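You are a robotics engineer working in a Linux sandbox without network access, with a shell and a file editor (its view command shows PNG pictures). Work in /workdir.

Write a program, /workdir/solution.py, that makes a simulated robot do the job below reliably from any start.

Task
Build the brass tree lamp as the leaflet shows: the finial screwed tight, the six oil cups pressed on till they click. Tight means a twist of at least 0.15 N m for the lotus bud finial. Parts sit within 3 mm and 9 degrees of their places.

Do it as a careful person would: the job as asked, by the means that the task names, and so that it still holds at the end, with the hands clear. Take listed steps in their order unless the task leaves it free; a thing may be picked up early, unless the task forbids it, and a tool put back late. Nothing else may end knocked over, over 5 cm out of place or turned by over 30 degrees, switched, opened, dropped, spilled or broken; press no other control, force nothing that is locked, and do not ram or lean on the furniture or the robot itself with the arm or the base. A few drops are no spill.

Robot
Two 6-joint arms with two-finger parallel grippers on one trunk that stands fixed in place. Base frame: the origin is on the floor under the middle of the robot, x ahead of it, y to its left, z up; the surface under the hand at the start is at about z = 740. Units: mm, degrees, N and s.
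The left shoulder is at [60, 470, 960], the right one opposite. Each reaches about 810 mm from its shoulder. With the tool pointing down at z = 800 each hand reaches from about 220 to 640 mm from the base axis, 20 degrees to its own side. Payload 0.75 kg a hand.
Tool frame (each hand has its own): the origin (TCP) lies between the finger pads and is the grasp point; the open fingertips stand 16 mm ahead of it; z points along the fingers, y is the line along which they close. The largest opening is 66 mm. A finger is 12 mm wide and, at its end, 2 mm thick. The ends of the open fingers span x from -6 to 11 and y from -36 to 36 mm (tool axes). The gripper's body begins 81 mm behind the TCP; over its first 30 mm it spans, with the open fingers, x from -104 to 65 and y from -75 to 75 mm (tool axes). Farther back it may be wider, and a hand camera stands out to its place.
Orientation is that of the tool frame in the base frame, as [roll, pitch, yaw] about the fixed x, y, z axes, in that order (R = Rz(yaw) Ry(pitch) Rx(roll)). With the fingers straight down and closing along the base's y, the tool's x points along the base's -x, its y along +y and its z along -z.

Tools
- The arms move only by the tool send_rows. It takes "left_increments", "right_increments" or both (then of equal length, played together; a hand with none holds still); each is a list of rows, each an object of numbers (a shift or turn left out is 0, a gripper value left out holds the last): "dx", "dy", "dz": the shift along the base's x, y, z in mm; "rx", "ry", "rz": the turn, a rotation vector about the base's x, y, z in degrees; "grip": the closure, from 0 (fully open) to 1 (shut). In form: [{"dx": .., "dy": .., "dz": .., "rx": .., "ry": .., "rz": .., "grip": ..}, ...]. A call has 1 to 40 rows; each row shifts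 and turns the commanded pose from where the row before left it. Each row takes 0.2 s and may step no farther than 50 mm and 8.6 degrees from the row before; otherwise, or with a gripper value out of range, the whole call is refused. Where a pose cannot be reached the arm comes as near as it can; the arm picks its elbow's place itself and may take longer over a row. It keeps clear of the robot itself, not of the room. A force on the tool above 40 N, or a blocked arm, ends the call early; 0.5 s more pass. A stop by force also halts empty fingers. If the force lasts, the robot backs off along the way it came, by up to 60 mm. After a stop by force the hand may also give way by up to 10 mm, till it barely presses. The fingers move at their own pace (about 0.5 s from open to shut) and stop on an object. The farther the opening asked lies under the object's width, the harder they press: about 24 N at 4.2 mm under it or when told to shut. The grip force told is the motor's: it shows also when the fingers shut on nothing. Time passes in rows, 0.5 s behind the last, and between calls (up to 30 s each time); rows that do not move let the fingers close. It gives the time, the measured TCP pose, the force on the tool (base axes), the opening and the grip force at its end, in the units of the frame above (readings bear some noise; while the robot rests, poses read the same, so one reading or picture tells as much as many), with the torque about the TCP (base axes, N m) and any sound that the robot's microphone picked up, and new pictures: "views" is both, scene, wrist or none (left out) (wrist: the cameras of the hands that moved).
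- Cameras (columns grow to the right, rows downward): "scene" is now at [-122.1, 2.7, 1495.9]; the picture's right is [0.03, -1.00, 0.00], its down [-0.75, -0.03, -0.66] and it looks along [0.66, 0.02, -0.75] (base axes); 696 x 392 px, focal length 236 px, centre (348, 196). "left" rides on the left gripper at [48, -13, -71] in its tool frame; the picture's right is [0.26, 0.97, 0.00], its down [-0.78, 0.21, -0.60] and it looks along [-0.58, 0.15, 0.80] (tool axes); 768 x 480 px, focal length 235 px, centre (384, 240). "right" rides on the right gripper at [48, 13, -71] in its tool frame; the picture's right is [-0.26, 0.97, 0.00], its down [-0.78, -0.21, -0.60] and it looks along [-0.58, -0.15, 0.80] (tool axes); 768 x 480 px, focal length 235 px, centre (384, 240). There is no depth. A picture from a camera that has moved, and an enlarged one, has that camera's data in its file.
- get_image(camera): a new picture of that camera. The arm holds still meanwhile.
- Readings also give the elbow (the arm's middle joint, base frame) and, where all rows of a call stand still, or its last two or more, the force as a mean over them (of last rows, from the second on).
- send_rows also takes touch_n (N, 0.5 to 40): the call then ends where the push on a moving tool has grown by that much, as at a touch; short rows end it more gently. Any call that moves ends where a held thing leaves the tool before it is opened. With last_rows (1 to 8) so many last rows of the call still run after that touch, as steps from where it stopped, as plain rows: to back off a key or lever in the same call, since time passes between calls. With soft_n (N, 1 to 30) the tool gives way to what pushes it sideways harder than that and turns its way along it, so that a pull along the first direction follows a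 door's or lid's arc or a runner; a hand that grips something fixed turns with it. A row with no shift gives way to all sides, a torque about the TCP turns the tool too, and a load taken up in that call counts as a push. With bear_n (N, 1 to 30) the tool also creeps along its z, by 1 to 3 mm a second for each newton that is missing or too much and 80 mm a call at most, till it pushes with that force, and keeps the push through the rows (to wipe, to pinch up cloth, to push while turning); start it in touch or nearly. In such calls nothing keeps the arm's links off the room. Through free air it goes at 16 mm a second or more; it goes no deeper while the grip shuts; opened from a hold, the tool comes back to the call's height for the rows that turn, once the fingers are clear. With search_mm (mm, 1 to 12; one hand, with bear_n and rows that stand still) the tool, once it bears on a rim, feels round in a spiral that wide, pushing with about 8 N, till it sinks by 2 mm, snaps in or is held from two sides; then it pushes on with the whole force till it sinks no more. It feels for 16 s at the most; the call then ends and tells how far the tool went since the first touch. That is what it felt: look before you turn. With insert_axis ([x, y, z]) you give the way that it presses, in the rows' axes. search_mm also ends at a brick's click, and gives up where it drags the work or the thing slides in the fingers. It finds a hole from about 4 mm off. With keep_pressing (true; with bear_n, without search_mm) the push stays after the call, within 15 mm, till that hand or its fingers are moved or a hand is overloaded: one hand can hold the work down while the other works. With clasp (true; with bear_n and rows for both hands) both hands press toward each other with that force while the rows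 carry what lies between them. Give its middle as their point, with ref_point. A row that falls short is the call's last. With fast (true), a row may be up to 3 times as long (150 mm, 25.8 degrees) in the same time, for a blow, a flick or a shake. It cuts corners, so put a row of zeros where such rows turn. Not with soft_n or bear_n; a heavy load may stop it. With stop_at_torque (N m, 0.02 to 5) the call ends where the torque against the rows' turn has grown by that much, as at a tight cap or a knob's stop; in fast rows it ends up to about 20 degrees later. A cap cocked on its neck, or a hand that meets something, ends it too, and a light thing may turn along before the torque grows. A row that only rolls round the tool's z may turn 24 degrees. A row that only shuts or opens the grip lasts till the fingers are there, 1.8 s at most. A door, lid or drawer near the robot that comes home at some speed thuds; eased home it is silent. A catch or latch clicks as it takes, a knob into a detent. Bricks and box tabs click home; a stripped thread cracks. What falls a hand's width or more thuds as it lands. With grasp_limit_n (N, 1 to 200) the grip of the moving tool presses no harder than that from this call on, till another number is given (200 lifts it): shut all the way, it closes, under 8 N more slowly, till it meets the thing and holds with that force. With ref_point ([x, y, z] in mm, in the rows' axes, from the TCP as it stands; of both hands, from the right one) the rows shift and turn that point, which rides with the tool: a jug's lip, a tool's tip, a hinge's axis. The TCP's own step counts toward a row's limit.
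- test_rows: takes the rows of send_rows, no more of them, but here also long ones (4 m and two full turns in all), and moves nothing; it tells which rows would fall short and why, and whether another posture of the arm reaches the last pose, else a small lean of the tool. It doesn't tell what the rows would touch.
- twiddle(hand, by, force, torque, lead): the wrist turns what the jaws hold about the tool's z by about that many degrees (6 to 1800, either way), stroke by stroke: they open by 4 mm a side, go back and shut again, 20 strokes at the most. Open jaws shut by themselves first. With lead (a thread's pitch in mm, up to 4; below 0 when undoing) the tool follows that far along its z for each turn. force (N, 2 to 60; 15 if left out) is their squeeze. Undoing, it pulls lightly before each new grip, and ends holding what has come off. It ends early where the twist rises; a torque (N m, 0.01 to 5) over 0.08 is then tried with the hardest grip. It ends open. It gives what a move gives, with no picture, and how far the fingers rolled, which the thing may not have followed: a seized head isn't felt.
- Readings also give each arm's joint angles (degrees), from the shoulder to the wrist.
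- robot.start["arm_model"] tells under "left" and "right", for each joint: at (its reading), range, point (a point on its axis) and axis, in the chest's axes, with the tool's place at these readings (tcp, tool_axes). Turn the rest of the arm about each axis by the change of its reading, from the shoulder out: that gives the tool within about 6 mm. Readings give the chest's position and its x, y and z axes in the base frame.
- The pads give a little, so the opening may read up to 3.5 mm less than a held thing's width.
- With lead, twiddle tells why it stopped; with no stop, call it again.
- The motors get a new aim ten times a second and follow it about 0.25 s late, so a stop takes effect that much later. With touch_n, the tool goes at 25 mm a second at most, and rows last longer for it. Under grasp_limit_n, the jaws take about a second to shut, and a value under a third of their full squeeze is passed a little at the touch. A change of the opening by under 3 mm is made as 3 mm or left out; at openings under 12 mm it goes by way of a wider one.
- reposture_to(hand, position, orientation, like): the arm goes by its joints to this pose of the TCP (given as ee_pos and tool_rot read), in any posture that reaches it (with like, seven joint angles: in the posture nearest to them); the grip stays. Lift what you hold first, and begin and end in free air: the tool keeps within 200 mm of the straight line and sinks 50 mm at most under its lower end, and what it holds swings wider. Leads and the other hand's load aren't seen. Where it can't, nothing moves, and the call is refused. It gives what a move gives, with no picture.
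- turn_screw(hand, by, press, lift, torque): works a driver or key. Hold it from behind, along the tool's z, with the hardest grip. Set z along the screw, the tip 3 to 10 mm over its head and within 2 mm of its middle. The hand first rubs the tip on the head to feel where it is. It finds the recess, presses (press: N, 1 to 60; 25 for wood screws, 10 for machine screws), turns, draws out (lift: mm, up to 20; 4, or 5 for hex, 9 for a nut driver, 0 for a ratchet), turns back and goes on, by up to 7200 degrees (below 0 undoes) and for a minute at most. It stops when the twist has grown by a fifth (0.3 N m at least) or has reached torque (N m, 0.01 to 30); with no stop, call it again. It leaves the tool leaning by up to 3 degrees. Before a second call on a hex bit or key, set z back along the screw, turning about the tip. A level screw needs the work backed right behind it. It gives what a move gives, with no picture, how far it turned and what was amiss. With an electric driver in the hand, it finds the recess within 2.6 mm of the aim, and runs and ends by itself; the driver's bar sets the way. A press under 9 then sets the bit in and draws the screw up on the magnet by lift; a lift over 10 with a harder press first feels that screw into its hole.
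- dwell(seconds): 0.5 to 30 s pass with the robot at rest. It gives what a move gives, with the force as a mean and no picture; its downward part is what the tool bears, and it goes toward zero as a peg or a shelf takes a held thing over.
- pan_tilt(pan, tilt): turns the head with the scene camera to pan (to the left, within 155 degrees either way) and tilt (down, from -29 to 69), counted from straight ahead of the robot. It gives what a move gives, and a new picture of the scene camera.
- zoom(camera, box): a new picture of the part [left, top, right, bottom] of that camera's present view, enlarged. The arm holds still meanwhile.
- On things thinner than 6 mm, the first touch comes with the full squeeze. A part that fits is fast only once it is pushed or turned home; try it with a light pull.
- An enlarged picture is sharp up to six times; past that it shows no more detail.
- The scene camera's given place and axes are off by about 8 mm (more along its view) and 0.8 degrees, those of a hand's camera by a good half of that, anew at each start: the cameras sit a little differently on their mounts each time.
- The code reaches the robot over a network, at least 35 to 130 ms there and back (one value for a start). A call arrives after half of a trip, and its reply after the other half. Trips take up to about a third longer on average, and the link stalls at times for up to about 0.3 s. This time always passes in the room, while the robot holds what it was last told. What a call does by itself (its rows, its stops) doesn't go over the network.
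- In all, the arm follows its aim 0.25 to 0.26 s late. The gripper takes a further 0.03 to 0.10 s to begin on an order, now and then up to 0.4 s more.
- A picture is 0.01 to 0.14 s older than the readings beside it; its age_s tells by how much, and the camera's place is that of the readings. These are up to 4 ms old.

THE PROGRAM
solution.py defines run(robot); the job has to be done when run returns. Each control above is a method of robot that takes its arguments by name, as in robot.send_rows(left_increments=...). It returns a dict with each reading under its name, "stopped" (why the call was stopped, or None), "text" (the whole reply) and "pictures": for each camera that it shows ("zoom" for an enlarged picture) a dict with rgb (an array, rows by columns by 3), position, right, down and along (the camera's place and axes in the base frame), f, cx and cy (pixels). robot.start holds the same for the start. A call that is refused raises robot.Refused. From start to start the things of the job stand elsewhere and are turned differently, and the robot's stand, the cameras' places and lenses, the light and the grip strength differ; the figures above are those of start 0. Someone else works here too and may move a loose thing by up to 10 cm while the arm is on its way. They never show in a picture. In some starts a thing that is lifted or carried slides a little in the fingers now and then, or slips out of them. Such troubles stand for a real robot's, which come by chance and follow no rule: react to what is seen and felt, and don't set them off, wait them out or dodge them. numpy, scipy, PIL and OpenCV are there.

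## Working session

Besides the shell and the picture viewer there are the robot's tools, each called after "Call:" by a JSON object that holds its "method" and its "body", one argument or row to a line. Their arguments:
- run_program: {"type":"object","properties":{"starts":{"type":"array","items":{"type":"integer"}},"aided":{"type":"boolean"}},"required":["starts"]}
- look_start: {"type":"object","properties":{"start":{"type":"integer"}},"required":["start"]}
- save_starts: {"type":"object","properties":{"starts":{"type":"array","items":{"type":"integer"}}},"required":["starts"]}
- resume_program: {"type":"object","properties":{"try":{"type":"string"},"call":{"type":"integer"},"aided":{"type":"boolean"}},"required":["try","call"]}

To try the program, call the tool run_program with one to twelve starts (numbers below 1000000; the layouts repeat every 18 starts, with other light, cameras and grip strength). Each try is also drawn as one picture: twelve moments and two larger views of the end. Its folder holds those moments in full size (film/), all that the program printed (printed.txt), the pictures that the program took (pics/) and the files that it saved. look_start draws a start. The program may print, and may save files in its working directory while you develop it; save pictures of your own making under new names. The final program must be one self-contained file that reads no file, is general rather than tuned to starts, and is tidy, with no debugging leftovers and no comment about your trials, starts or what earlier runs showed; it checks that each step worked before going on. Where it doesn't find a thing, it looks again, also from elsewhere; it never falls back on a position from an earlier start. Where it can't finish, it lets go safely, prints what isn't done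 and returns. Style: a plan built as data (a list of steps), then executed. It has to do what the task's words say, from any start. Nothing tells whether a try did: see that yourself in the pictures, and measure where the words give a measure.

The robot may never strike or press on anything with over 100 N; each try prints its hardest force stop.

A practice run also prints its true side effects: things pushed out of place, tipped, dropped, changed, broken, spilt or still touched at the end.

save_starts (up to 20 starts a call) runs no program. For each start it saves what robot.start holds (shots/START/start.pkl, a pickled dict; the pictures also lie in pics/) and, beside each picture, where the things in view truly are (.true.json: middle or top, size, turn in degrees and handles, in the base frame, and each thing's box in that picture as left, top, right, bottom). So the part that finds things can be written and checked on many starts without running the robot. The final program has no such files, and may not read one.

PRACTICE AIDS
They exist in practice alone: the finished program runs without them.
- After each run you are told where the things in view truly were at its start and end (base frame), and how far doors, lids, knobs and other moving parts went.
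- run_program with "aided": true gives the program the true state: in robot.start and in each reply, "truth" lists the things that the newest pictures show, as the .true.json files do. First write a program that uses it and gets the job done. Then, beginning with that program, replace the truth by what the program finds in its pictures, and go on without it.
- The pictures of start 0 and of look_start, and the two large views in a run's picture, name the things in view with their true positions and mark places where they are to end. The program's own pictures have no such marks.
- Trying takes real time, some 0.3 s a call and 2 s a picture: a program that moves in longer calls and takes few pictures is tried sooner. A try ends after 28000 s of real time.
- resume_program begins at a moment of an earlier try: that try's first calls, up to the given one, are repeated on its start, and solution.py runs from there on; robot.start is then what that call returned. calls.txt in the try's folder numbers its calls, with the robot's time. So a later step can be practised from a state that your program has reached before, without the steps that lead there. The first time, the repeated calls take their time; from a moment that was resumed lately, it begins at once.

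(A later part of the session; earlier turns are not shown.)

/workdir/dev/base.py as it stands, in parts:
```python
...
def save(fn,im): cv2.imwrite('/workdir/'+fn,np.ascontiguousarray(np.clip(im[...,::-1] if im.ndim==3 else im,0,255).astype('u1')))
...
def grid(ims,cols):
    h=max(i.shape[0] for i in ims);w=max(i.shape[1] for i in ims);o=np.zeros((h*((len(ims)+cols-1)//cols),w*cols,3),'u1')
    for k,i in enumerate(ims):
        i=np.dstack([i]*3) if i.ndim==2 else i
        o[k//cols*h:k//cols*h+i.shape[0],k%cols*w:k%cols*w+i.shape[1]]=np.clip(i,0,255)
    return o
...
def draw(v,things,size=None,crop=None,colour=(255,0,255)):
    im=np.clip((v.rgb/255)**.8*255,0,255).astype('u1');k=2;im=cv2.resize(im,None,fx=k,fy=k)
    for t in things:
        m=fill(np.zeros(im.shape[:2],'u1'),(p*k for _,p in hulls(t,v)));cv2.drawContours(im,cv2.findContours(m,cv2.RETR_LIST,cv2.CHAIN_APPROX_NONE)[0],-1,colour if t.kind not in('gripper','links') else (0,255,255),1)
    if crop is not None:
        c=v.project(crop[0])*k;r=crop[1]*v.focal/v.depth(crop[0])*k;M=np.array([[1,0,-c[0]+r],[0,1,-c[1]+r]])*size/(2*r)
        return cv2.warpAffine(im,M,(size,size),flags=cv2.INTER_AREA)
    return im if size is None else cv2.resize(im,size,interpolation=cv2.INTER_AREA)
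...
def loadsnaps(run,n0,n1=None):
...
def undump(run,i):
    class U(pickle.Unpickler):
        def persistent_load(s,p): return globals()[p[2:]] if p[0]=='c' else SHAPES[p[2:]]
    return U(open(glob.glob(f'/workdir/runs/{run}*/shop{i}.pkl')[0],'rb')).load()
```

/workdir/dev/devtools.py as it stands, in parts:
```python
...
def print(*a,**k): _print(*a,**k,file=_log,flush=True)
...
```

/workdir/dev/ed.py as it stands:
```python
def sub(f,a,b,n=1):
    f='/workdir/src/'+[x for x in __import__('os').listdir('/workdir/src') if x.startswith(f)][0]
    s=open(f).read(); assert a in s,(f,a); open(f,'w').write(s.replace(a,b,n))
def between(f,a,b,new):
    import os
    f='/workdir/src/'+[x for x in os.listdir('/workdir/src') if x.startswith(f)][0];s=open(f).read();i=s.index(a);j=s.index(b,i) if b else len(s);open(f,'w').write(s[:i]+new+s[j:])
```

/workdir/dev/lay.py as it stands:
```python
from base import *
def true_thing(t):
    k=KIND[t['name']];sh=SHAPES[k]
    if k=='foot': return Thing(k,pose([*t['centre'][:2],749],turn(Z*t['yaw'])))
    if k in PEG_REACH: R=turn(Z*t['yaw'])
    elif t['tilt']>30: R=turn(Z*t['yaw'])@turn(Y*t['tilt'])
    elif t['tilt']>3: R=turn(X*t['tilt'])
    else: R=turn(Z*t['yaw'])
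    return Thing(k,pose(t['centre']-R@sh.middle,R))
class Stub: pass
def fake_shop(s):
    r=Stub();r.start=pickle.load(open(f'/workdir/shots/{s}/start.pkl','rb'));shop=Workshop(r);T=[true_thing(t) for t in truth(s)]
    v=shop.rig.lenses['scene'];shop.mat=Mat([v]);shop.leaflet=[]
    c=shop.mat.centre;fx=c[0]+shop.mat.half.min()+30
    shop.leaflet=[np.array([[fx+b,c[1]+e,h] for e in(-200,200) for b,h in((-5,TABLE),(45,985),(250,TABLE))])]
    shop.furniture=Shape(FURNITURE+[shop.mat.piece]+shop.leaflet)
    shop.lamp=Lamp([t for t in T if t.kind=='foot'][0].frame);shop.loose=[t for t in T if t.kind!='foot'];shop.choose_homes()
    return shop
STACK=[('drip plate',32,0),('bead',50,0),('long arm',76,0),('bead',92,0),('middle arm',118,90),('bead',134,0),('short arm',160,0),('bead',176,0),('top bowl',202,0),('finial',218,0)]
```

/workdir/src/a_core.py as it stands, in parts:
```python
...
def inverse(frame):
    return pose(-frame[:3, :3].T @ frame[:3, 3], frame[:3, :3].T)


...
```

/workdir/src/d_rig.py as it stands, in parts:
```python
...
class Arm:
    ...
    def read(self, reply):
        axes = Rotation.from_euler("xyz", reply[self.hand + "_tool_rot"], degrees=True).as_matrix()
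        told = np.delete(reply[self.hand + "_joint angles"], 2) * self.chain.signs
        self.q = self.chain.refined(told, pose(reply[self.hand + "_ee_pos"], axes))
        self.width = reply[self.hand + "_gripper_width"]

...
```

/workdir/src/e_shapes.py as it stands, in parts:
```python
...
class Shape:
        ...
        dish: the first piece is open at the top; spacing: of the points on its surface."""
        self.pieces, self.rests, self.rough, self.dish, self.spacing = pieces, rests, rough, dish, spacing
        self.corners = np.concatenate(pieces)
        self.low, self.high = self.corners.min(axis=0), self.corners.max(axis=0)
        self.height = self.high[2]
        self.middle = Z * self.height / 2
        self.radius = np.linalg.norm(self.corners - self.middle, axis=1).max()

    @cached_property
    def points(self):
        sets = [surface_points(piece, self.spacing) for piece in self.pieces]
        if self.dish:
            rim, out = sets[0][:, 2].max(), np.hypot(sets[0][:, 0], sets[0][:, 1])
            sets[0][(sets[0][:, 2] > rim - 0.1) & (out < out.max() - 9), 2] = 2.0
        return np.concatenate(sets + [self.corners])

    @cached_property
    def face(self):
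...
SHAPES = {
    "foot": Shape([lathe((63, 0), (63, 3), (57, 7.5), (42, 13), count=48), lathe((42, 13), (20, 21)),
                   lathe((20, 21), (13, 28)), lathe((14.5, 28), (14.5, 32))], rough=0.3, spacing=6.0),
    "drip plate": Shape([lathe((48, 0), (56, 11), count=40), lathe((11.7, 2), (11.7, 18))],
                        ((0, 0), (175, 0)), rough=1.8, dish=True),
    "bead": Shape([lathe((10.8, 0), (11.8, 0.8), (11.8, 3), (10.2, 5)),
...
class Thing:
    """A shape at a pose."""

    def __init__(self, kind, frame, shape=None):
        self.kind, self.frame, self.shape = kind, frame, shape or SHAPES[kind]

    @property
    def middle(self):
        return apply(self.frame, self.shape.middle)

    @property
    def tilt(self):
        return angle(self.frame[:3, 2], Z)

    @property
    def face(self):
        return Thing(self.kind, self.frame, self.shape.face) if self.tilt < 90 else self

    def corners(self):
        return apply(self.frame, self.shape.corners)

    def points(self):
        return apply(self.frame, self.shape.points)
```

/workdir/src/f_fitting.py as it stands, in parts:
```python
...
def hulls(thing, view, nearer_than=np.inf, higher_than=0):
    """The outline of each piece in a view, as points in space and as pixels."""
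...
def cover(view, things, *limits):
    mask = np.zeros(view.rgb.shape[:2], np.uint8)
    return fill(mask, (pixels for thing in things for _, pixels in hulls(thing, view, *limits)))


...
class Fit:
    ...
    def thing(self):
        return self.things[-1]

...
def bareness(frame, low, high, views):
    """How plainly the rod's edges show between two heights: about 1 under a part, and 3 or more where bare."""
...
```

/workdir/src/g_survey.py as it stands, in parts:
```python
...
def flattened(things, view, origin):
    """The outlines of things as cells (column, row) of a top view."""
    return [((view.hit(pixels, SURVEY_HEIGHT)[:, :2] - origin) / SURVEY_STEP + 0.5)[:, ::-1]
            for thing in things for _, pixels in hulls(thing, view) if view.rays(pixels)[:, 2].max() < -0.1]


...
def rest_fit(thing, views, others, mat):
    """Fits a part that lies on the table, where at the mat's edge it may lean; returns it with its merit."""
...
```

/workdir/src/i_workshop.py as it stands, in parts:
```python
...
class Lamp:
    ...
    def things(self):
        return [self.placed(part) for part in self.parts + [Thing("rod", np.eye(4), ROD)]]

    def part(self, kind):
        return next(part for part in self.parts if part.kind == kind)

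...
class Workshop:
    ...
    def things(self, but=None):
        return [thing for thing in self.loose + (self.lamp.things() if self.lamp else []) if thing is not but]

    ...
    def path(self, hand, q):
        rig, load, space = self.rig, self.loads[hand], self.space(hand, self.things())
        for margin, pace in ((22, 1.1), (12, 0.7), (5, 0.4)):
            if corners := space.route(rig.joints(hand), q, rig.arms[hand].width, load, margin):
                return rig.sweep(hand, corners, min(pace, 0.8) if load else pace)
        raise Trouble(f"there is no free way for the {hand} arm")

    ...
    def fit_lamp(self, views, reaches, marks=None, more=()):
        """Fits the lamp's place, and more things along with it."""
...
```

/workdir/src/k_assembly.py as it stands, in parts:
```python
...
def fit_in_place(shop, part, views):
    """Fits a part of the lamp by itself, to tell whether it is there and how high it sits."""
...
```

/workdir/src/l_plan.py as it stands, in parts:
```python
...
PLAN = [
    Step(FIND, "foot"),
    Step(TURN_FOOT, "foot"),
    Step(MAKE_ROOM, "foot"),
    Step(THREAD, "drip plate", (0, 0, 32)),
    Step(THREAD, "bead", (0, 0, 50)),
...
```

View /workdir/m.png

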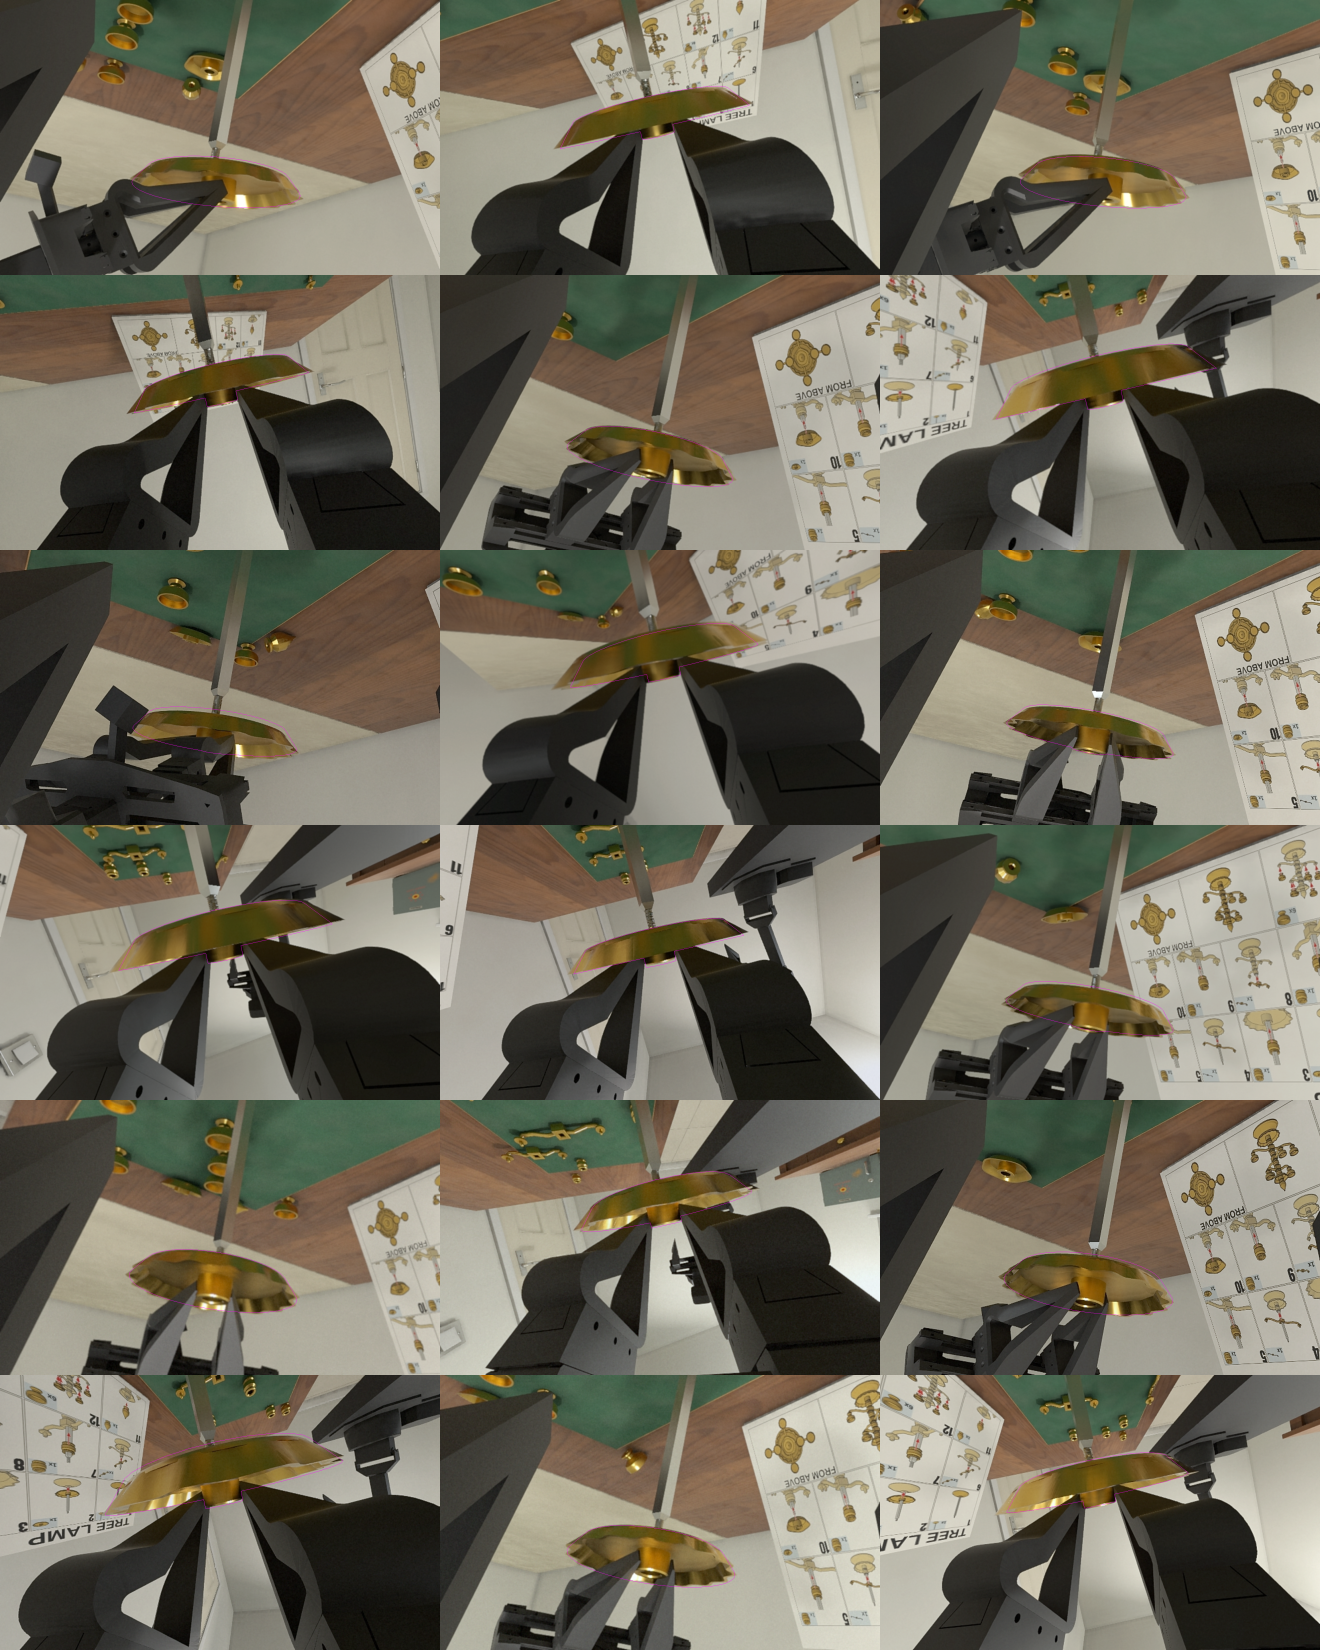

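```bash
cd /workdir && grep -n "def rest_fit" -A22 src/g_survey.py; cat > dev/t56.py <<'E'
from base import *
import re
kind=sys.argv[1];ims=[]
for run in sys.argv[2:]:
  log=open(f'/workdir/runs/{run}/log.txt').read();i=3 if kind=='drip plate' else 11
  m=re.search(rf'STEP {i} .* call (\d+)',log)
  a=int(m[1]);m=re.search(rf'STEP {i+1} .* call (\d+)',log);b=int(m[1]) if m else a+100
  shop=undump(run,i);A=[v for v in loadsnaps(run,a,b) if v.things[0].kind==kind and v.things[0].middle[2]<790]
  print(run,[l[3:150] for l in log.split('\n') if 'closely '+kind in l][:2])
  for v in [v for v in A if v.n in sorted({v.n for v in A})[:2] and v.camera=='right']:
    t=v.things[0];im=draw(v,[t.face],(440,275));v.rgb=np.dstack([v.brass]*3).astype('f4');ims+=[im]+[draw(v,[t.face],(440,275))]*(len(ims)%3==1)
save('m.png',grid(ims[:15],3))
E
cd dev; python3 t56.py "drip plate" 036_start{23,25,27,28,34} | sed 's/np.float64//g'
```

```text
101:def rest_fit(thing, views, others, mat):
102-    """Fits a part that lies on the table, where at the mat's edge it may lean; returns it with its merit."""
103-    on_edge = mat.straddled_by(thing)
104-    tilt = 15 if on_edge else 4 if thing.tilt > 20 else 0.3
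105-    fit = Fit([(thing, doubt([5, 5, 6 if on_edge else 1.2], [tilt, tilt, 20]))], views, others,
106-              (8, 6, 4, 3, 2, 1.2) if on_edge else (6, 4, 2, 1.2))
107-    seen, brass, beside = sum((brass_areas(fit.thing, views[index], sights)
108-                               for (_, index), sights in fit.sights.items()), np.zeros(3))
109-    fit.merit = fit.support ** 0.5 * max(2.5 * brass - 1.5 * seen - beside, 0)
110-    if abs(mat.gap(fit.thing)) > (6 if on_edge else 4):
111-        fit.merit *= 0.6
112-    if (fit.thing.tilt > 35) != (thing.kind == "finial"):
113-        fit.merit *= 0.92 if fit.thing.tilt < 150 else 0.8
114-    return fit
115-
116-
117-def sharpest(views, point, count):
118-    """The views that show a place on the table best."""
119-    clear = [view for view in views if view.depth(point) > 25 and view.inside(view.project(point), 10)
120-             and angle(view.eye - point, Z) < 70 and not view.hides(point)]
121-    return sorted(clear, key=lambda view: length(point - view.eye) / view.focal)[:count]
122-
123-
036_start23 ["closely drip plate ['left', 'right'] [ 589.8 -154.1  757.6] [ 0.6  4.5 -0.7] 0.3 0.85 [235.] 9169", "closely drip plate ['right'] [ 584.2 -153.2  757.2] [-5.7  0.9 -0.5] 0.3 0.75 [157.] 1190"]
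036_start25 ["closely drip plate ['left', 'right'] [520.7 -53.5 758.2] [-0.6  0.5 -0.7] 0.3 0.83 [235.] 8731", "closely drip plate ['right'] [515.9 -52.2 757.9] [-4.8  1.2 -0.3] 0.4 0.75 [164.] 1267"]
036_start27 ["closely drip plate ['left', 'right', 'scene'] [ 529.8 -277.   758.1] [ 0.6  2.2 -0.6] 0.3 0.86 [407.] 15968", "closely drip plate ['left', 'right', 'scene'] [ 529.8 -277.6  756.8] [-0.  -0.6 -1.3] 0.4 0.81 [406.] 10543"]
036_start28 ["closely drip plate ['left', 'right', 'scene'] [ 592.  -204.7  757.7] [ 0.7  3.  -0.4] 0.4 0.85 [402.] 14696", "closely drip plate ['left', 'right', 'scene'] [ 592.3 -204.5  756.7] [ 0.3  0.2 -0.9] 0.5 0.79 [404.] 8394"]
036_start34 ["closely drip plate ['left', 'right'] [579.7 -54.7 756.9] [-0.6  1.6 -0.3] 0.4 0.86 [265.] 10193", "closely drip plate ['right'] [575.9 -55.1 756.5] [-3.8 -0.4 -0.3] 0.5 0.77 [171.] 1638"]
```

View /workdir/m.png

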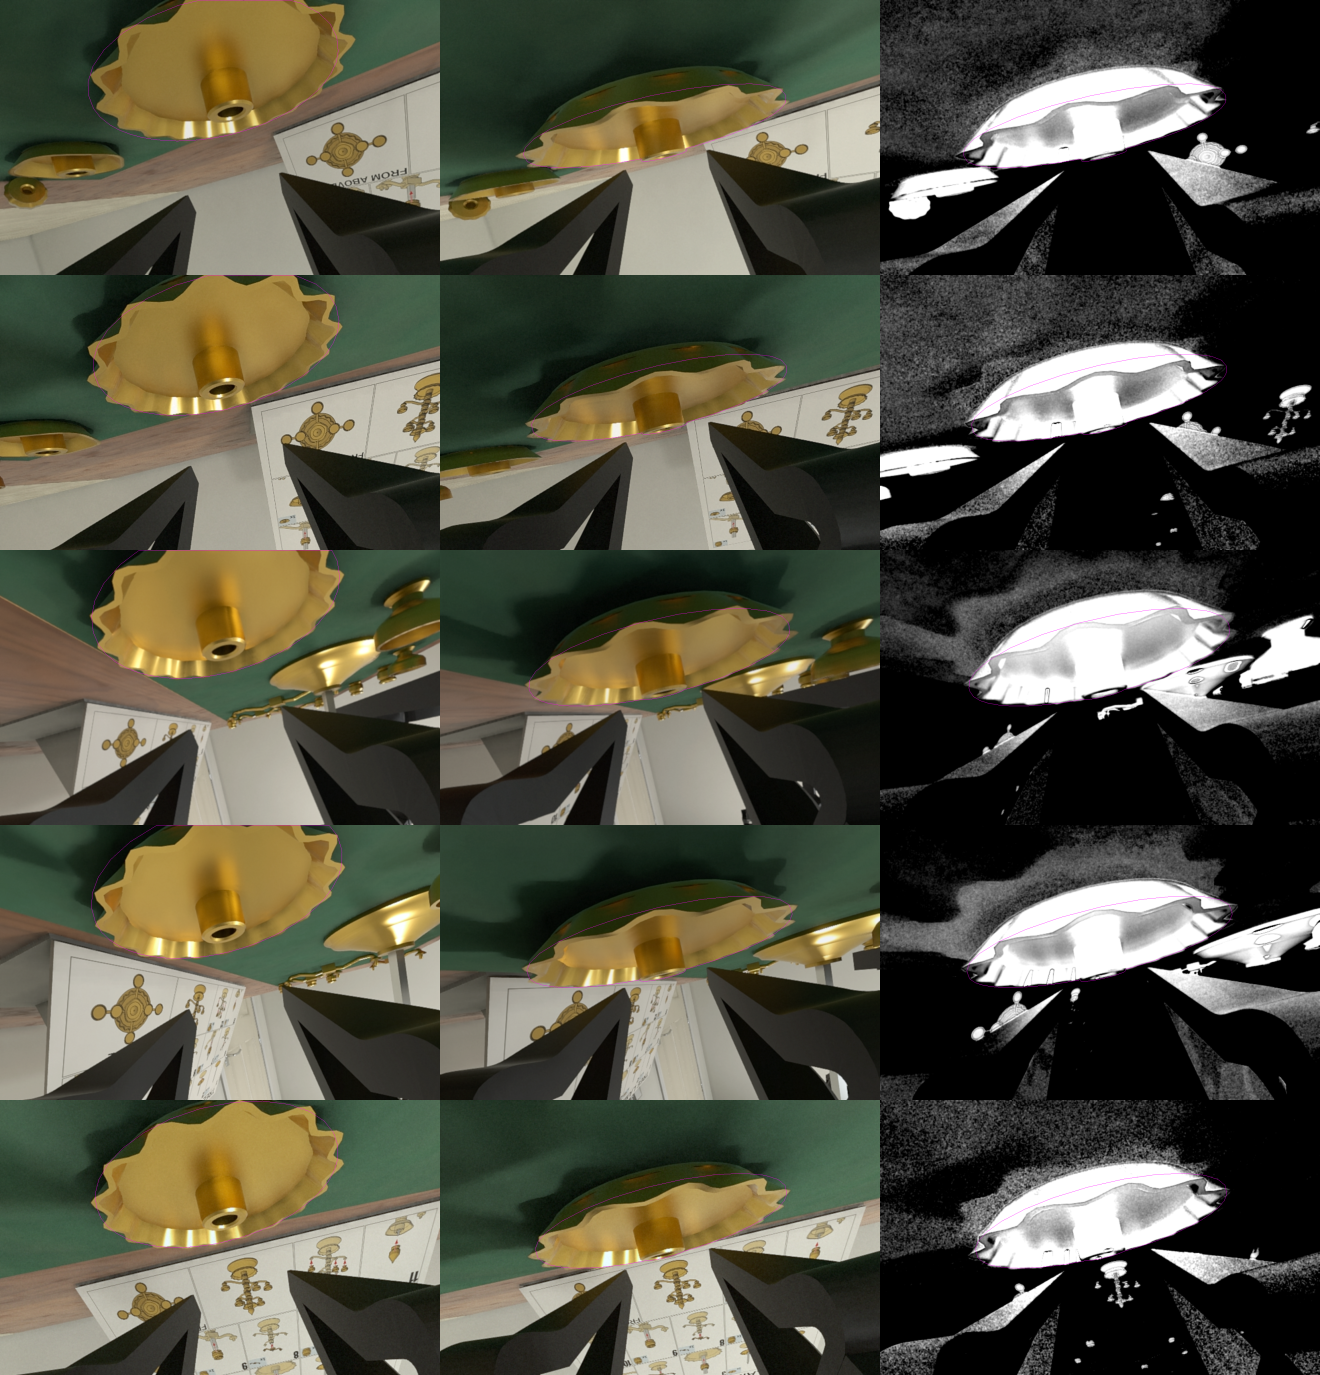

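```bash
cd /workdir && cat > dev/t57.py <<'E'
from base import *
import re
FULL={k:Shape(SHAPES[k].pieces,SHAPES[k].rests,rough=r) for k,r in(('drip plate',1.2),('top bowl',.4))}
for kind in FULL:
 for run in sys.argv[1:]:
  log=open(f'/workdir/runs/{run}/log.txt').read();i=3 if kind=='drip plate' else 11
  m=re.search(rf'STEP {i} .* call (\d+)',log)
  if not m: continue
  a=int(m[1]);m=re.search(rf'STEP {i+1} .* call (\d+)',log);b=int(m[1]) if m else a+100
  shop=undump(run,i);A=[v for v in loadsnaps(run,a,b) if v.things[0].kind==kind and v.things[0].middle[2]<790]
  if not A: continue
  t0=A[0].things[0];others=[t for t in shop.things() if t.kind!=kind];o=''
  for name,sh in(('face',SHAPES[kind]),('full',FULL[kind])):
    t=Thing(kind,t0.frame,sh);o+=' '+name
    for n in sorted({v.n for v in A})[:2]:
      V=[v for v in A if v.n==n];f=rest_fit(t,V,others,shop.mat);t=f.thing;o+=f' {len(V)}v {f.support:.2f} {(t.middle-t0.middle).round(1)}'
  print(run[4:],kind[:3],o,flush=True)
E
cd dev; export OMP_NUM_THREADS=1; python3 t57.py 036_start{23,25,26,27,28,29,34,35,20} 035_start{18,19,21,22,24} | sed 's/np.float64//g; s/  */ /g'; cat t41.py; grep -n "face" ../src/*.py | grep -v surface
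```

```text
start23 dri face 2v 0.85 [ 0.6 4.5 -0.7] 1v 0.75 [-5.1 5.5 -1.1] full 2v 0.79 [ 1.3 3.2 -0.6] 1v 0.84 [ 2.4 2.5 -1. ]
start25 dri face 2v 0.83 [-0.6 0.5 -0.7] 1v 0.75 [-5.3 1.7 -1. ] full 2v 0.79 [ 0.8 -0.4 -0.7] 1v 0.82 [ 2.9 -1.3 -0.9]
start26 dri face 2v 0.84 [-0.2 4.7 -0.1] 1v 0.83 [ 1.3 3.5 -1.1] full 2v 0.78 [0.8 3. 0.4] 1v 0.84 [2.5 3.1 0.2]
start27 dri face 3v 0.86 [ 0.6 2.2 -0.6] 3v 0.81 [ 0.6 1.5 -1.9] full 3v 0.81 [ 1. 1.4 -0.4] 3v 0.81 [ 0.2 3.4 -0.3]
start28 dri face 3v 0.85 [ 0.7 3. -0.4] 3v 0.79 [ 1. 3.2 -1.3] full 3v 0.80 [ 0.7 3.1 -0.2] 3v 0.83 [ 1.3 4.8 -0.5]
start29 dri face 2v 0.84 [-0.7 3.9 -0.5] 1v 0.70 [-4.8 8.2 -1.2] full 2v 0.80 [ 1.4 2.2 -0.4] 1v 0.83 [ 1.8 1.3 -1. ]
start34 dri face 2v 0.86 [-0.6 1.6 -0.3] 1v 0.77 [-4.4 1.2 -0.6] full 2v 0.81 [ 1.2 1. -0.1] 1v 0.83 [ 3. 0.8 -0.6]
start35 dri face 2v 0.84 [ 0.4 4.3 -0.5] 1v 0.82 [-0.5 5.4 -1.2] full 2v 0.80 [ 0.5 2.9 -0.4] 1v 0.80 [ 2.5 2.7 -1.2]
start20 dri face 3v 0.85 [ 0.2 1.2 -0.5] 3v 0.81 [ 0.9 2.4 -1.8] full 3v 0.82 [ 0.8 3.3 -0.1] 3v 0.84 [ 1.1 4.2 -0.7]
start18 dri face 3v 0.85 [ 1.1 -1.5 -1.2] 2v 0.83 [ 1.1 -2.9 -2. ] full 3v 0.81 [ 1.4 -2.2 -1.1] 2v 0.83 [ 1.9 -0.3 -1.4]
start19 dri face 3v 0.87 [ 0.3 3. -0.5] 2v 0.80 [ 0.6 2.6 -1.2] full 3v 0.80 [ 1.1 3.4 -0.3] 2v 0.80 [ 2.2 4.1 -0.3]
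start21 dri face 3v 0.85 [ 0.7 1.5 -0.5] 3v 0.78 [ 0.9 1.7 -1.4] full 3v 0.81 [ 0.6 2.3 -0.2] 3v 0.81 [ 0.4 2.9 -0.2]
start22 dri face 2v 0.83 [-0.2 3.3 -0.4] 1v 0.74 [-5.1 5.6 -1.3] full 2v 0.76 [ 1.3 1.6 -0.5] 1v 0.83 [ 1.6 1.8 -1.3]
start24 dri face 3v 0.85 [ 1.2 2. -1. ] 3v 0.82 [ 2. 2.3 -2.1] full 3v 0.80 [ 1.3 2.1 -0.7] 3v 0.82 [ 1.7 3.9 -0.7]
start23 top face 3v 0.80 [1.2 1.4 0.6] 3v 0.76 [1.4 1.4 0.4] full 3v 0.86 [0.5 1.9 1. ] 3v 0.81 [1.6 1.3 0.5]
start25 top face 3v 0.79 [ 0.3 3.5 -0.2] 2v 0.80 [ 0.3 3.6 -0.6] full 3v 0.78 [0.2 3. 0.1] 2v 0.81 [ 0.3 3.4 -0.3]
start26 top face 2v 0.82 [ 2. -0.7 0.4] 2v 0.80 [ 1.9 -0.4 -0. ] full 2v 0.83 [ 2.2 -0.7 0.1] 2v 0.82 [ 2.3 -0.5 -0.6]
start27 top face 3v 0.68 [-1.1 1.1 2.2] 3v 0.70 [-1. 1.3 1.9] full 3v 0.87 [-1.5 0.8 5.6] 3v 0.87 [-1.3 1. 4.9]
start29 top face 3v 0.62 [2.3 2.2 0.7] 3v 0.59 [-1.3 1.6 2.8] full 3v 0.78 [0.7 1.9 4.4] 3v 0.76 [-0.8 1.5 5.5]
start34 top face 3v 0.74 [-0.2 -0.4 0.3] 3v 0.71 [ 0.2 -0.6 0.5] full 3v 0.85 [-0.4 0.5 2.3] 3v 0.84 [ 0.1 -0. 1.7]
start20 top face 3v 0.71 [ 0.9 1.5 -2.7] 1v 0.84 [ 1.4 1. -1.2] full 3v 0.82 [ 1.1 0.8 -0.9] 1v 0.84 [ 1.5 0.9 -0.9]
start18 top face 3v 0.79 [ 0.4 0.5 -0. ] 2v 0.75 [ 0.4 0.1 -0.1] full 3v 0.82 [0.2 0.3 0.1] 2v 0.83 [ 0.2 -0.1 0. ]
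start19 top face 2v 0.84 [ 2.4 1.2 -3.2] 2v 0.83 [ 2.4 1.4 -3.8] full 2v 0.83 [ 2.4 1.2 -3.4] 2v 0.82 [ 2.4 1.4 -4. ]
start21 top face 3v 0.78 [-2.7 2.2 0.1] 3v 0.73 [-2.4 2.2 0.1] full 3v 0.84 [-3.1 2.7 0.5] 3v 0.79 [-2.7 2.3 0.3]
start22 top face 2v 0.82 [ 0.1 0.2 -0.1] 1v 0.82 [0.2 0.4 0.1] full 2v 0.87 [0.4 1.1 1.2] 1v 0.80 [0.5 0.5 0.4]
start24 top face 3v 0.73 [-0.6 0.6 1.4] 3v 0.70 [0. 0.9 2.8] full 3v 0.75 [0. 1.2 3.2] 3v 0.72 [0.2 1.1 3. ]
from lay import *
import base
def setup_views(run):
    L=[e for e in load(run,rgb=False) if 'r' in e][:30];shop=undump(run,1);rig=shop.rig;tiles=[];views=[]
    for e in L[1:]:
        if 'left_ee_pos' in e['r']: [a.read(e['r']) for a in rig.arms.values()]
        for c,p in e['r']['pictures'].items():
            p['rgb']=cv2.imread(p['file'])[...,::-1].copy()
            if c=='zoom' and len(tiles)<6: tiles.append(rig.view('scene',p))
            elif c in HANDS: views.append(rig.view(c,p))
    return shop,tiles,views
def compare(found,start):
    T=[true_thing(t) for t in truth(start) if 'foot' not in t['name']];out=[];off=[]
    for t in T:
        f=min(found,key=lambda f:length(f.middle-t.middle))
        if length(f.middle-t.middle)>16 or f.kind!=t.kind or abs(f.tilt-t.tilt)%170>25 or (abs(f.tilt-t.tilt)>150 and t.kind!='bead'): out.append(f'{t.kind}{t.middle.round()}/{t.tilt:.0f} as {f.kind}{f.middle.round()}/{f.tilt:.0f}')
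        else: off.append(f.middle-t.middle)
    return len(found),np.mean(off,0).round(1),np.std(off,0).round(1),out
if __name__=='__main__':
  for run in sys.argv[1:]:
    if run=='v': base.DEBUG=2;continue
    shop,tiles,views=setup_views(run);shop.loose=[];t0=time.time()
    found=survey(tiles,views,shop.things(),STOCK,shop.mat,shop.blind())
    print(run,'%.0fs'%(time.time()-t0),*compare(found,int(run.split('start')[1])),flush=True)
../src/e_shapes.py:39:        """rests: (pitch, roll) of each way that it can lie; rough: how far lobes and facets stray from it;
../src/e_shapes.py:57:    def face(self):
../src/e_shapes.py:114:FINGER_SECTIONS = (  # z, x from and to, inner and outer face beyond half the opening
../src/e_shapes.py:151:    def face(self):
../src/e_shapes.py:152:        return Thing(self.kind, self.frame, self.shape.face) if self.tilt < 90 else self
../src/f_fitting.py:52:    pieces, points, normals = list(hulls(thing.face, view)), [np.zeros((0, 3))], [np.zeros((0, 2))]
../src/f_fitting.py:179:    body, brass, clear = cover(view, [thing.face])[window], view.brass[window] / 255, sights[window] == CLEAR
../src/h_planning.py:41:        """The gap round a body; the furniture's flat faces count as a little farther off."""
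../src/i_workshop.py:24:    """The foot, whose x runs square to a face of the rod, and the parts on it, in the foot's frame."""
../src/i_workshop.py:58:                                                for piece in part.shape.face.pieces], rough=0.3))
../src/l_plan.py:34:    for hand, lean, face in product(HANDS, (25, 40, 55, 70), range(0, 360, 90)):
../src/l_plan.py:35:        tools = [spun(frame, face + part) @ hold("rod", lean) for part in np.linspace(0, by + 3 * np.sign(by), 8)]
```

```bash
cd /workdir && export OMP_NUM_THREADS=1; cp -r src /tmp/src036; (cd dev; python3 t41.py 036_start{23,25,26,27,28} > ../a.txt 2>&1 & python3 t41.py 036_start{29,34,35,20} > ../b.txt 2>&1; wait); cat a.txt b.txt | sed 's/np.float64//g; s/  */ /g'; python3 - <<'E'
import sys; sys.path.insert(0,'dev')
from ed import *
between('e','''    @cached_property
    def face(self):''','''    @cached_property
    def planes''','')
sub('e','''    @property
    def face(self):
        return Thing(self.kind, self.frame, self.shape.face) if self.tilt < 90 else self

''','')
sub('f','hulls(thing.face, view)','hulls(thing, view)')
sub('f','cover(view, [thing.face])','cover(view, [thing])')
sub('i','part.shape.face.pieces','part.shape.pieces')
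sub('e','((0, 0), (175, 0)), rough=1.8, dish=True)','((0, 0), (175, 0)), rough=1.3, dish=True)')
E
sed -n 36,66p src/e_shapes.py; (cd dev; python3 t41.py 036_start{23,25,26,27,28} > ../a.txt 2>&1 & python3 t41.py 036_start{29,34,35,20} > ../b.txt 2>&1; wait); cat a.txt b.txt | sed 's/np.float64//g; s/  */ /g'
```

```text
036_start23 7s 16 [ 0.2 -0.9 0.1] [0.7 0.9 0.3] []
036_start25 5s 16 [ 0.8 -3.1 0.4] [1.1 1.3 0.6] []
036_start26 5s 16 [ 1.3 -3.5 0.2] [3. 1.4 1.2] []
036_start27 5s 16 [0.6 1. 0.5] [1.9 1.4 1.2] ['middle arm[410. 300. 757.]/0 as middle arm[407. 303. 756.]/26']
036_start28 6s 16 [1.9 0.2 0.1] [0.9 1.2 1.2] []
036_start29 5s 16 [ 2.5 -0.7 -0.1] [0.6 1.4 1.6] []
036_start34 6s 16 [-7. 1.3 -0. ] [0.6 0.8 0.8] []
036_start35 8s 16 [ 2.2 -5.6 0.3] [3.1 1.6 0.7] []
036_start20 5s 16 [-1. -2. 0.3] [0.7 1. 0.6] []

class Shape:
    def __init__(self, pieces, rests=((0, 0),), rough=0.0, dish=False, spacing=4.0):
        """rests: (pitch, roll) of each way that it can lie; rough: how far lobes and facets stray from it;
        dish: the first piece is open at the top; spacing: of the points on its surface."""
        self.pieces, self.rests, self.rough, self.dish, self.spacing = pieces, rests, rough, dish, spacing
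        self.corners = np.concatenate(pieces)
        self.low, self.high = self.corners.min(axis=0), self.corners.max(axis=0)
        self.height = self.high[2]
        self.middle = Z * self.height / 2
        self.radius = np.linalg.norm(self.corners - self.middle, axis=1).max()

    @cached_property
    def points(self):
        sets = [surface_points(piece, self.spacing) for piece in self.pieces]
        if self.dish:
            rim, out = sets[0][:, 2].max(), np.hypot(sets[0][:, 0], sets[0][:, 1])
            sets[0][(sets[0][:, 2] > rim - 0.1) & (out < out.max() - 9), 2] = 2.0
        return np.concatenate(sets + [self.corners])

    @cached_property
    def planes(self):
        sets = [np.unique(ConvexHull(piece).equations.round(4), axis=0) for piece in self.pieces]
        return np.concatenate(sets), np.cumsum([0] + [len(planes) for planes in sets[:-1]])

    def distances(self, points):
        """How far each point is from each piece; a little too small beside edges, negative inside."""
        planes, starts = self.planes
        return np.maximum.reduceat(points @ planes[:, :3].T + planes[:, 3], starts, axis=1)


036_start23 7s 16 [ 0.2 -0.7 0.2] [0.7 0.5 0.4] []
036_start25 5s 16 [ 0.8 -3. 0.4] [1.1 1.1 0.6] []
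036_start26 5s 16 [ 1.2 -3.5 0.2] [3. 1.4 1.2] []
036_start27 5s 16 [0.7 1.1 0.6] [2.1 1.3 0.9] ['middle arm[410. 300. 757.]/0 as middle arm[407. 303. 756.]/26']
036_start28 6s 16 [1.9 0.3 0.3] [0.9 1. 0.7] []
036_start29 5s 16 [ 2.6 -0.5 0.2] [0.5 1.2 0.9] []
036_start34 6s 16 [-7. 1.3 -0. ] [0.7 0.9 0.8] []
036_start35 7s 16 [ 2.1 -5.5 0.5] [3.2 1.4 0.5] []
036_start20 5s 16 [-1. -1.9 0.2] [0.7 0.9 0.6] []
```

```bash
cd /workdir && cat > dev/t58.py <<'E'
from base import *
import re
for kind,i in (('drip plate',3),('top bowl',11)):
 for run in sys.argv[1:]:
  log=open(f'/workdir/runs/{run}/log.txt').read()
  m=re.search(rf'STEP {i} .* call (\d+)',log)
  a=int(m[1]);m=re.search(rf'STEP {i+1} .* call (\d+)',log);b=int(m[1]) if m else a+100
  shop=undump(run,i);A=[v for v in loadsnaps(run,a,b) if getattr(v,'check',0) and v.things[0].kind==kind];o=''
  for n in sorted({v.n for v in A}):
    V=[v for v in A if v.n==n];part=PLAN[i].part();shop.lamp.frame=V[0].things[0].frame@inverse(part.frame)
    f=fit_in_place(shop,part,V);h=part.frame[2,3];o+=f'  {f.support:.2f} bare {bareness(shop.lamp.frame,h+2,h+15,V):.1f} {f.values[:3].round(1)}'
    shop.lamp.parts.append(part)
    try: g=shop.fit_lamp(V,(3,2,1.2));o+=f' lamp {g.found[0]/g.sought[0]:.2f} {g.values[:3].round(1)}'
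    except Trouble: o+=' LOST'
    shop.lamp.parts.pop()
  print(run[4:],kind[:3],o,[l.split()[3] for l in log.split('\n') if 'placed '+kind in l][:3],flush=True)
E
cd dev; export OMP_NUM_THREADS=1; python3 t58.py 036_start{23,25,26,27,28,29,34,20} | sed 's/np.float64//g; s/  */ /g'
```

```text
start23 dri 0.84 bare 0.8 [-0.1 0.5 0.3] lamp 0.75 [0.1 0. 0.3] ['0.85']
start25 dri 0.02 bare 4.4 [-0. -0.1 -0.1] lamp 0.40 [0. 0.4 0.1] 0.02 bare 5.1 [ 0. -0.1 -0.2] lamp 0.41 [0.1 0.3 0.1] 0.84 bare 0.9 [ 0.2 0.1 -0.3] lamp 0.70 [0.1 0.3 0. ] ['0.03', '0.03', '0.86']
start26 dri 0.84 bare 1.1 [0.3 0.2 0.1] lamp 0.73 [-0. 0.1 0.2] ['0.85']
start27 dri 0.83 bare 1.3 [-0.1 0.1 0.1] lamp 0.72 [-0.2 0.2 0.1] ['0.85']
start28 dri 0.84 bare 0.8 [-0. -0.3 0.2] lamp 0.74 [-0.3 0. 0.4] ['0.85']
start29 dri 0.82 bare 0.9 [ 0.4 -0.2 0.4] lamp 0.72 [-0.2 -0.2 0.4] ['0.84']
start34 dri 0.81 bare 1.1 [ 0.2 0.1 -0. ] lamp 0.74 [-0.2 -0. 0. ] ['0.84']
start20 dri 0.83 bare 1.6 [ 0.1 0.7 -0.2] lamp 0.74 [ 0.2 0.2 -0. ] ['0.85']
start23 top 0.71 bare 1.0 [ 0.1 -0.6 -2. ] lamp 0.73 [-0. -0. 0.2] ['0.69']
start25 top 0.74 bare 1.0 [ 0.7 0.5 -1.8] lamp 0.71 [-0. 0. 0.1] ['0.71']
start26 top 0.55 bare 1.0 [ 0.3 -0. -0.8] lamp 0.71 [-0. 0. 0.1] ['0.5']
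start27 top 0.72 bare 1.0 [ 0.7 -0.7 -2.1] lamp 0.71 [-0.1 -0. 0. ] ['0.76']
start28 top 0.16 bare 1.0 [ 0.1 -0.1 -0.2] lamp 0.74 [0. 0.1 0.1] 0.17 bare 1.0 [-0. -0.1 2.1] lamp 0.75 [0. 0. 0.1] 0.16 bare 1.0 [ 0.1 0. -0.4] lamp 0.74 [-0.1 0.1 0. ] 0.17 bare 1.0 [-0.1 -0.2 2.1] lamp 0.75 [-0. 0. -0.] 0.16 bare 1.0 [-0.1 0. 2.1] lamp 0.75 [-0.2 0. -0.1] 0.17 bare 1.0 [ 0.3 0.4 -0.2] lamp 0.75 [-0. 0. -0.1] ['0.21', '0.2', '0.21']
start29 top 0.65 bare 1.0 [ 0.3 0.5 -2. ] lamp 0.72 [-0. -0. 0.1] ['0.66']
start34 top 0.73 bare 1.0 [ 0.6 0.7 -2. ] lamp 0.73 [0.1 0.1 0. ] ['0.71']
start20 top 0.74 bare 1.0 [ 0.7 0.1 -3.1] lamp 0.75 [-0.1 -0.1 0.1] ['0.75']
```

```bash
cd /workdir && grep -h "^   placed\|^   bare\|^   find\|refind" runs/036*/log.txt | sed 's/np.float64//g' | awk '{k=$1" "$2; if($2=="drip"||$2=="top"||$3=="arm"){v=$4}else{v=$3}; if($1=="bare"){k="score";v=$4}; a[k]=a[k]" "v} END{for(k in a) print k": "a[k]}' | while read l; do echo "${l%%:*}: $(echo ${l#*:} | tr ' ' '\n' | sort -n | awk '{v[NR]=$1} END{print NR" n; "v[1],v[2],v[3],v[4],"...",v[int(NR/2)+1],"...",v[NR]}')"; done | sort; ./tr 036_start26 24 25 170 | grep -v "^rod" | head -70
```

```text
find bead: 70 n; 0.63 0.64 0.65 0.67 ... 0.73 ... 0.83
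find cup: 76 n; 0.67 0.68 0.69 0.7 ... 0.79 ... 0.87
find drip: 22 n; 0.61 0.61 0.63 0.63 ... 0.7 ... 0.8
find finial: 14 n; 0.65 0.66 0.67 0.68 ... 0.71 ... 0.78
find long: 18 n; 0.59 0.6 0.61 0.63 ... 0.64 ... 0.7
find middle: 18 n; 0.52 0.54 0.58 0.58 ... 0.61 ... 0.73
find short: 16 n; 0.59 0.61 0.61 0.62 ... 0.66 ... 0.73
find top: 14 n; 0.52 0.55 0.57 0.58 ... 0.62 ... 0.68
placed bead: 36 n; 0.33 0.47 0.47 0.51 ... 0.61 ... 0.69
placed cup: 82 n; 0.13 0.13 0.13 0.13 ... 0.77 ... 0.85
placed drip: 11 n; 0.03 0.03 0.84 0.84 ... 0.85 ... 0.86
placed finial: 14 n; 0.72 0.74 0.75 0.77 ... 0.78 ... 0.81
placed long: 10 n; 0.11 0.67 0.68 0.68 ... 0.7 ... 0.73
placed middle: 10 n; 0.12 0.66 0.69 0.71 ... 0.71 ... 0.75
placed short: 15 n; 0.14 0.14 0.14 0.14 ... 0.65 ... 0.76
placed top: 13 n; 0.2 0.2 0.21 0.21 ... 0.5 ... 0.76
score: 102 n; -0.68 -0.65 -0.63 -0.63 ... 0.58 ... 0.77
STEP 24 set a cup on its peg at (-103.5, 0, 92) call 1081 cpu 150
 choose cup [ 356. -396. 753.] {'r-40': ((2.0), (1.0), 0), 'r-30': ((2.1), (1.2), 0), 'r-20': ((2.2), (2.4), 0), 'r20': ((1.3), (0.8), 0), 'r30': ((1.1), (1.0), 0), 'r40'
 slide [-1.8 0.1 -2.9] [ 0.4 0.7 -0.5] {'rest': 2} snap
 closely cup ['right', 'scene'] [ 356.2 -396.5 755.6] [ 0.2 -0.9 2.6] 68.3 0.81 [224.] 1498
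 slide [-4.5 1.9 -1.9] [0.2 0.6 0. ] {'rest': 2} snap
 slide [-0.9 0.3 -0.1] [0.5 0.1 0. ] {'rest': 2} snap
 closely cup ['right', 'scene'] [ 356.6 -396.5 755.5] [ 0.4 0. -0.2] 68.4 0.83 [222.] 1540
 slide [ 0.1 -0.4 -1. ] [ 0. -0.1 0.1] {'rest': 2} snap
 slide [0.1 0.1 0.1] [ 0.1 -0.2 0.1] {'rest': 2} snap
 gripped 37.1 [ 0.08 -0.18 -0.05]
 slide [ 1.4 0.4 -1.9] [ 0.3 -0.1 0.2] {'rest': 0} snap
 slide [-0.4 0.1 -1.3] [ 0.4 0.5 -0.2] {} snap
 slide [1.2 0.8 0.2] [ 0.2 -0. 0.1] {'rest': 2} 
 find cup 0.81 [138.] [-0.1 0.1 -0.8 0.9 -0.5 0. ]
 sight ['left', 'right', 'scene'] [ 72. 125.] [ 84. 138.] [ 0.7 0.4 -0.2 0. -0. 0. 0. 0.1 -0.1 0.3 -0.2 0. ] [0.5 0.5 0.8 0. 0. 0. 0.5 0.5 0.5 0.8 0.6 0.5]
 slide [1.3 1.4 0.5] [ 0.2 -0.1 0. ] {'rest': 2} 
 slide [ 0.4 0. -0.4] [-0.1 0.1 0. ] {'rest': 2} 
 find cup 0.79 [118.] [-0. 0.1 -0.1 -0.2 0.1 0. ]
 sight ['left', 'right', 'scene'] [ 55. 102.] [ 69. 116.] [-0.1 0.2 -0.2 0. -0. 0. 0.1 0. 0. 0. 0. 0. ] [0.5 0.5 0.8 0. 0. 0. 0.5 0.5 0.6 0.9 0.7 0.5]
 slide [ 0.6 0.1 -0.2] [ 0.1 -0.1 -0. ] {'rest': 2} 
 slide [1.3 2. 3.8] [ 0.6 -0.6 0.2] {'touching': True, 'rest': 2} 
 note (6, ([1.6, 2.3, 9.8]))
 slide [2.1 2.9 7.5] [ 0.9 -0.8 -0. ] {'touching': True, 'rest': 2} 
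 note (2, ([2.5, 3.4, 9.5]))
 slide [ 3.1 3.7 10.1] [ 1.1 -1.1 -0. ] {'touching': True, 'rest': 2} 
 note (-1, ([3.7, 4.3, 9.1]))
 slide [ 3.5 4.3 12.3] [ 1.4 -1.2 0.1] {'touching': True, 'rest': 2} 
 note (-4, ([4.2, 5.1, 8.3]))
Trouble (set a cup on its peg at (-103.5, 0, 92)): the cup does not go on its peg
 slide [1.6 0.4 0. ] [0.1 0.2 0.1] {'touching': True} 
 slide [ 0.3 -0.2 0.1] [ 0.4 -0.2 -0.1] {} 
 slide [-0.2 0.1 -0.3] [ 0.1 -0.1 -0.2] {'rest': 2} 
 slide [0.3 1.1 2.7] [ 0.3 -0.2 -0.2] {'touching': True, 'rest': 2} 
 slide [ 0.4 3.4 -0.2] [0.3 0. 0.2] {} 
 placed cup 0.17 [297.] [ 0.2 0.1 0.8 0. 0. -0.1]
 lamp [473.11 12.15 749.07] 79.0 3 0 [206.] [290.] [ 0. 0. 0.1 0. -0. 0. 0. 0.4 0.4 -0.1 -0.1 0.1]
 lamp [473.07 12.16 749.1 ] 79.0 3 0 [208.] [289.] [-0. 0. 0. 0. -0. 0. 0. 0.3 0.3 -0.1 -0.1 0.1]
 arms [77.3, 167.4, 77.1] [109. 154. 128.] [153. 188. 141.] [-0.1 0.1 0. -0. 0. 0.1 -0.1 0.1 0.1 -0. -0. 0.2 -0.3 0.1 0. -0. 0.1 0.1 0.2 0.2 0.1 -0.2 -0. 0.2]
 choose cup [ 325. -139. 763.] {'l60': ((1.9), (1.9), 0), 'r-40': ((0.7), (1.0), 0), 'r-30': ((0.7), (1.2), 0), 'r-20': ((0.6), (2.4), 0), 'r10': ((0.7), (3.3), 0), 'r20'
 slide [ 0.1 0.7 -0.8] [-0.1 0.1 -0.2] {'rest': 2} 
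 closely cup ['left', 'right'] [ 320.4 -139.2 764.9] [-5. -0.3 2.3] 0.0 0.85 [164.] 1638
 slide [0.3 0.8 1.1] [-0.1 -0.1 -0. ] {'rest': 2} 
 closely cup ['right'] [ 320. -138.8 765.7] [-0.4 0.4 0.9] 0.0 0.87 [114.] 1165
 slide [0.4 0.7 0.1] [-0.1 -0.1 -0. ] {'rest': 2} 
 slide [-0.1 0.4 -1. ] [-0. -0.1 -0.1] {'rest': 2} 
 gripped 35.5 [-0.25 0.15 -0.18]
 slide [-0.3 -1.2 -2.2] [-0.5 -0.2 0.1] {'rest': 0} 
 slide [-0.8 -2.8 -1.7] [-0.3 -0.2 0.2] {} 
 slide [ 1.4 -0.5 -0.4] [ 0.1 -0. -0.6] {'rest': 2} 
 find cup 0.83 [189.] [-0.5 0.7 -1.2 -0.2 -0.1 0. ]
 sight ['left', 'right', 'scene'] [ 29. 170.] [ 39. 189.] [ 0.9 -1.2 0.1 0. 0. 0. -0.1 0. -0.3 -0. 0. 0. ] [1.2 0.6 1. 0. 0. 0. 0.4 0.4 0.7 0.9 0.6 0.5]
 slide [ 1.2 -0.9 0.5] [-0. 0.1 -0.5] {'rest': 2} 
 slide [ 0.8 -0.4 0.5] [ 0.2 -0.2 0. ] {'rest': 2} 
 slide [ 0.9 -0.3 0.4] [ 0.1 -0.1 -0.1] {'rest': 2} 
 slide [-0.2 0.8 0.5] [ 0.1 -0.1 0. ] {'rest': 2} 
 slide [-0.3 0.6 0.4] [ 0.1 -0. 0.1] {'rest': 2} 
 find cup 0.85 [179.] [ 0. 0. -0. -0.2 -0.1 -0. ]
 sight ['left', 'right', 'scene'] [ 24. 165.] [ 35. 179.] [ 0.1 0.1 -0. 0. -0. 0. 0. -0. -0. -0. -0. -0. ] [1.2 0.6 1. 0. 0. 0. 0.4 0.4 0.7 0.8 0.6 0.5]
 slide [-0.5 -0.5 0.6] [-0.1 -0.1 0.1] {'rest': 2} 
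 slide [ 0.7 -1.1 -0.6] [-0. 0.1 -0.1] {'rest': 2} 
 slide [ 0.8 0. -0.1] [ 0.2 -0.1 -0.1] {'rest': 2} 
 slide [ 0.3 -0.1 -0.1] [ 0.1 0.2 -0.2] {'rest': 2} 
 slide [-0.5 -0.2 -0.4] [ 0.1 -0.2 -0.1] {'touching': True, 'rest': 2} 
 note (6, ([-0.4, -0.1, 5.6]))
 slide [-0.3 0.5 0.3] [-0. 0.1 0.1] {'touching': True, 'rest': 2} 
 note (2, ([-0.3, 0.5, 2.3]))
 slide [ 0.2 0.2 -0. ] [ 0.3 0.1 -0.1] {} 
 placed cup 0.78 [307.] [-0. -0.2 1.4 0. -0.2 0. ]
```

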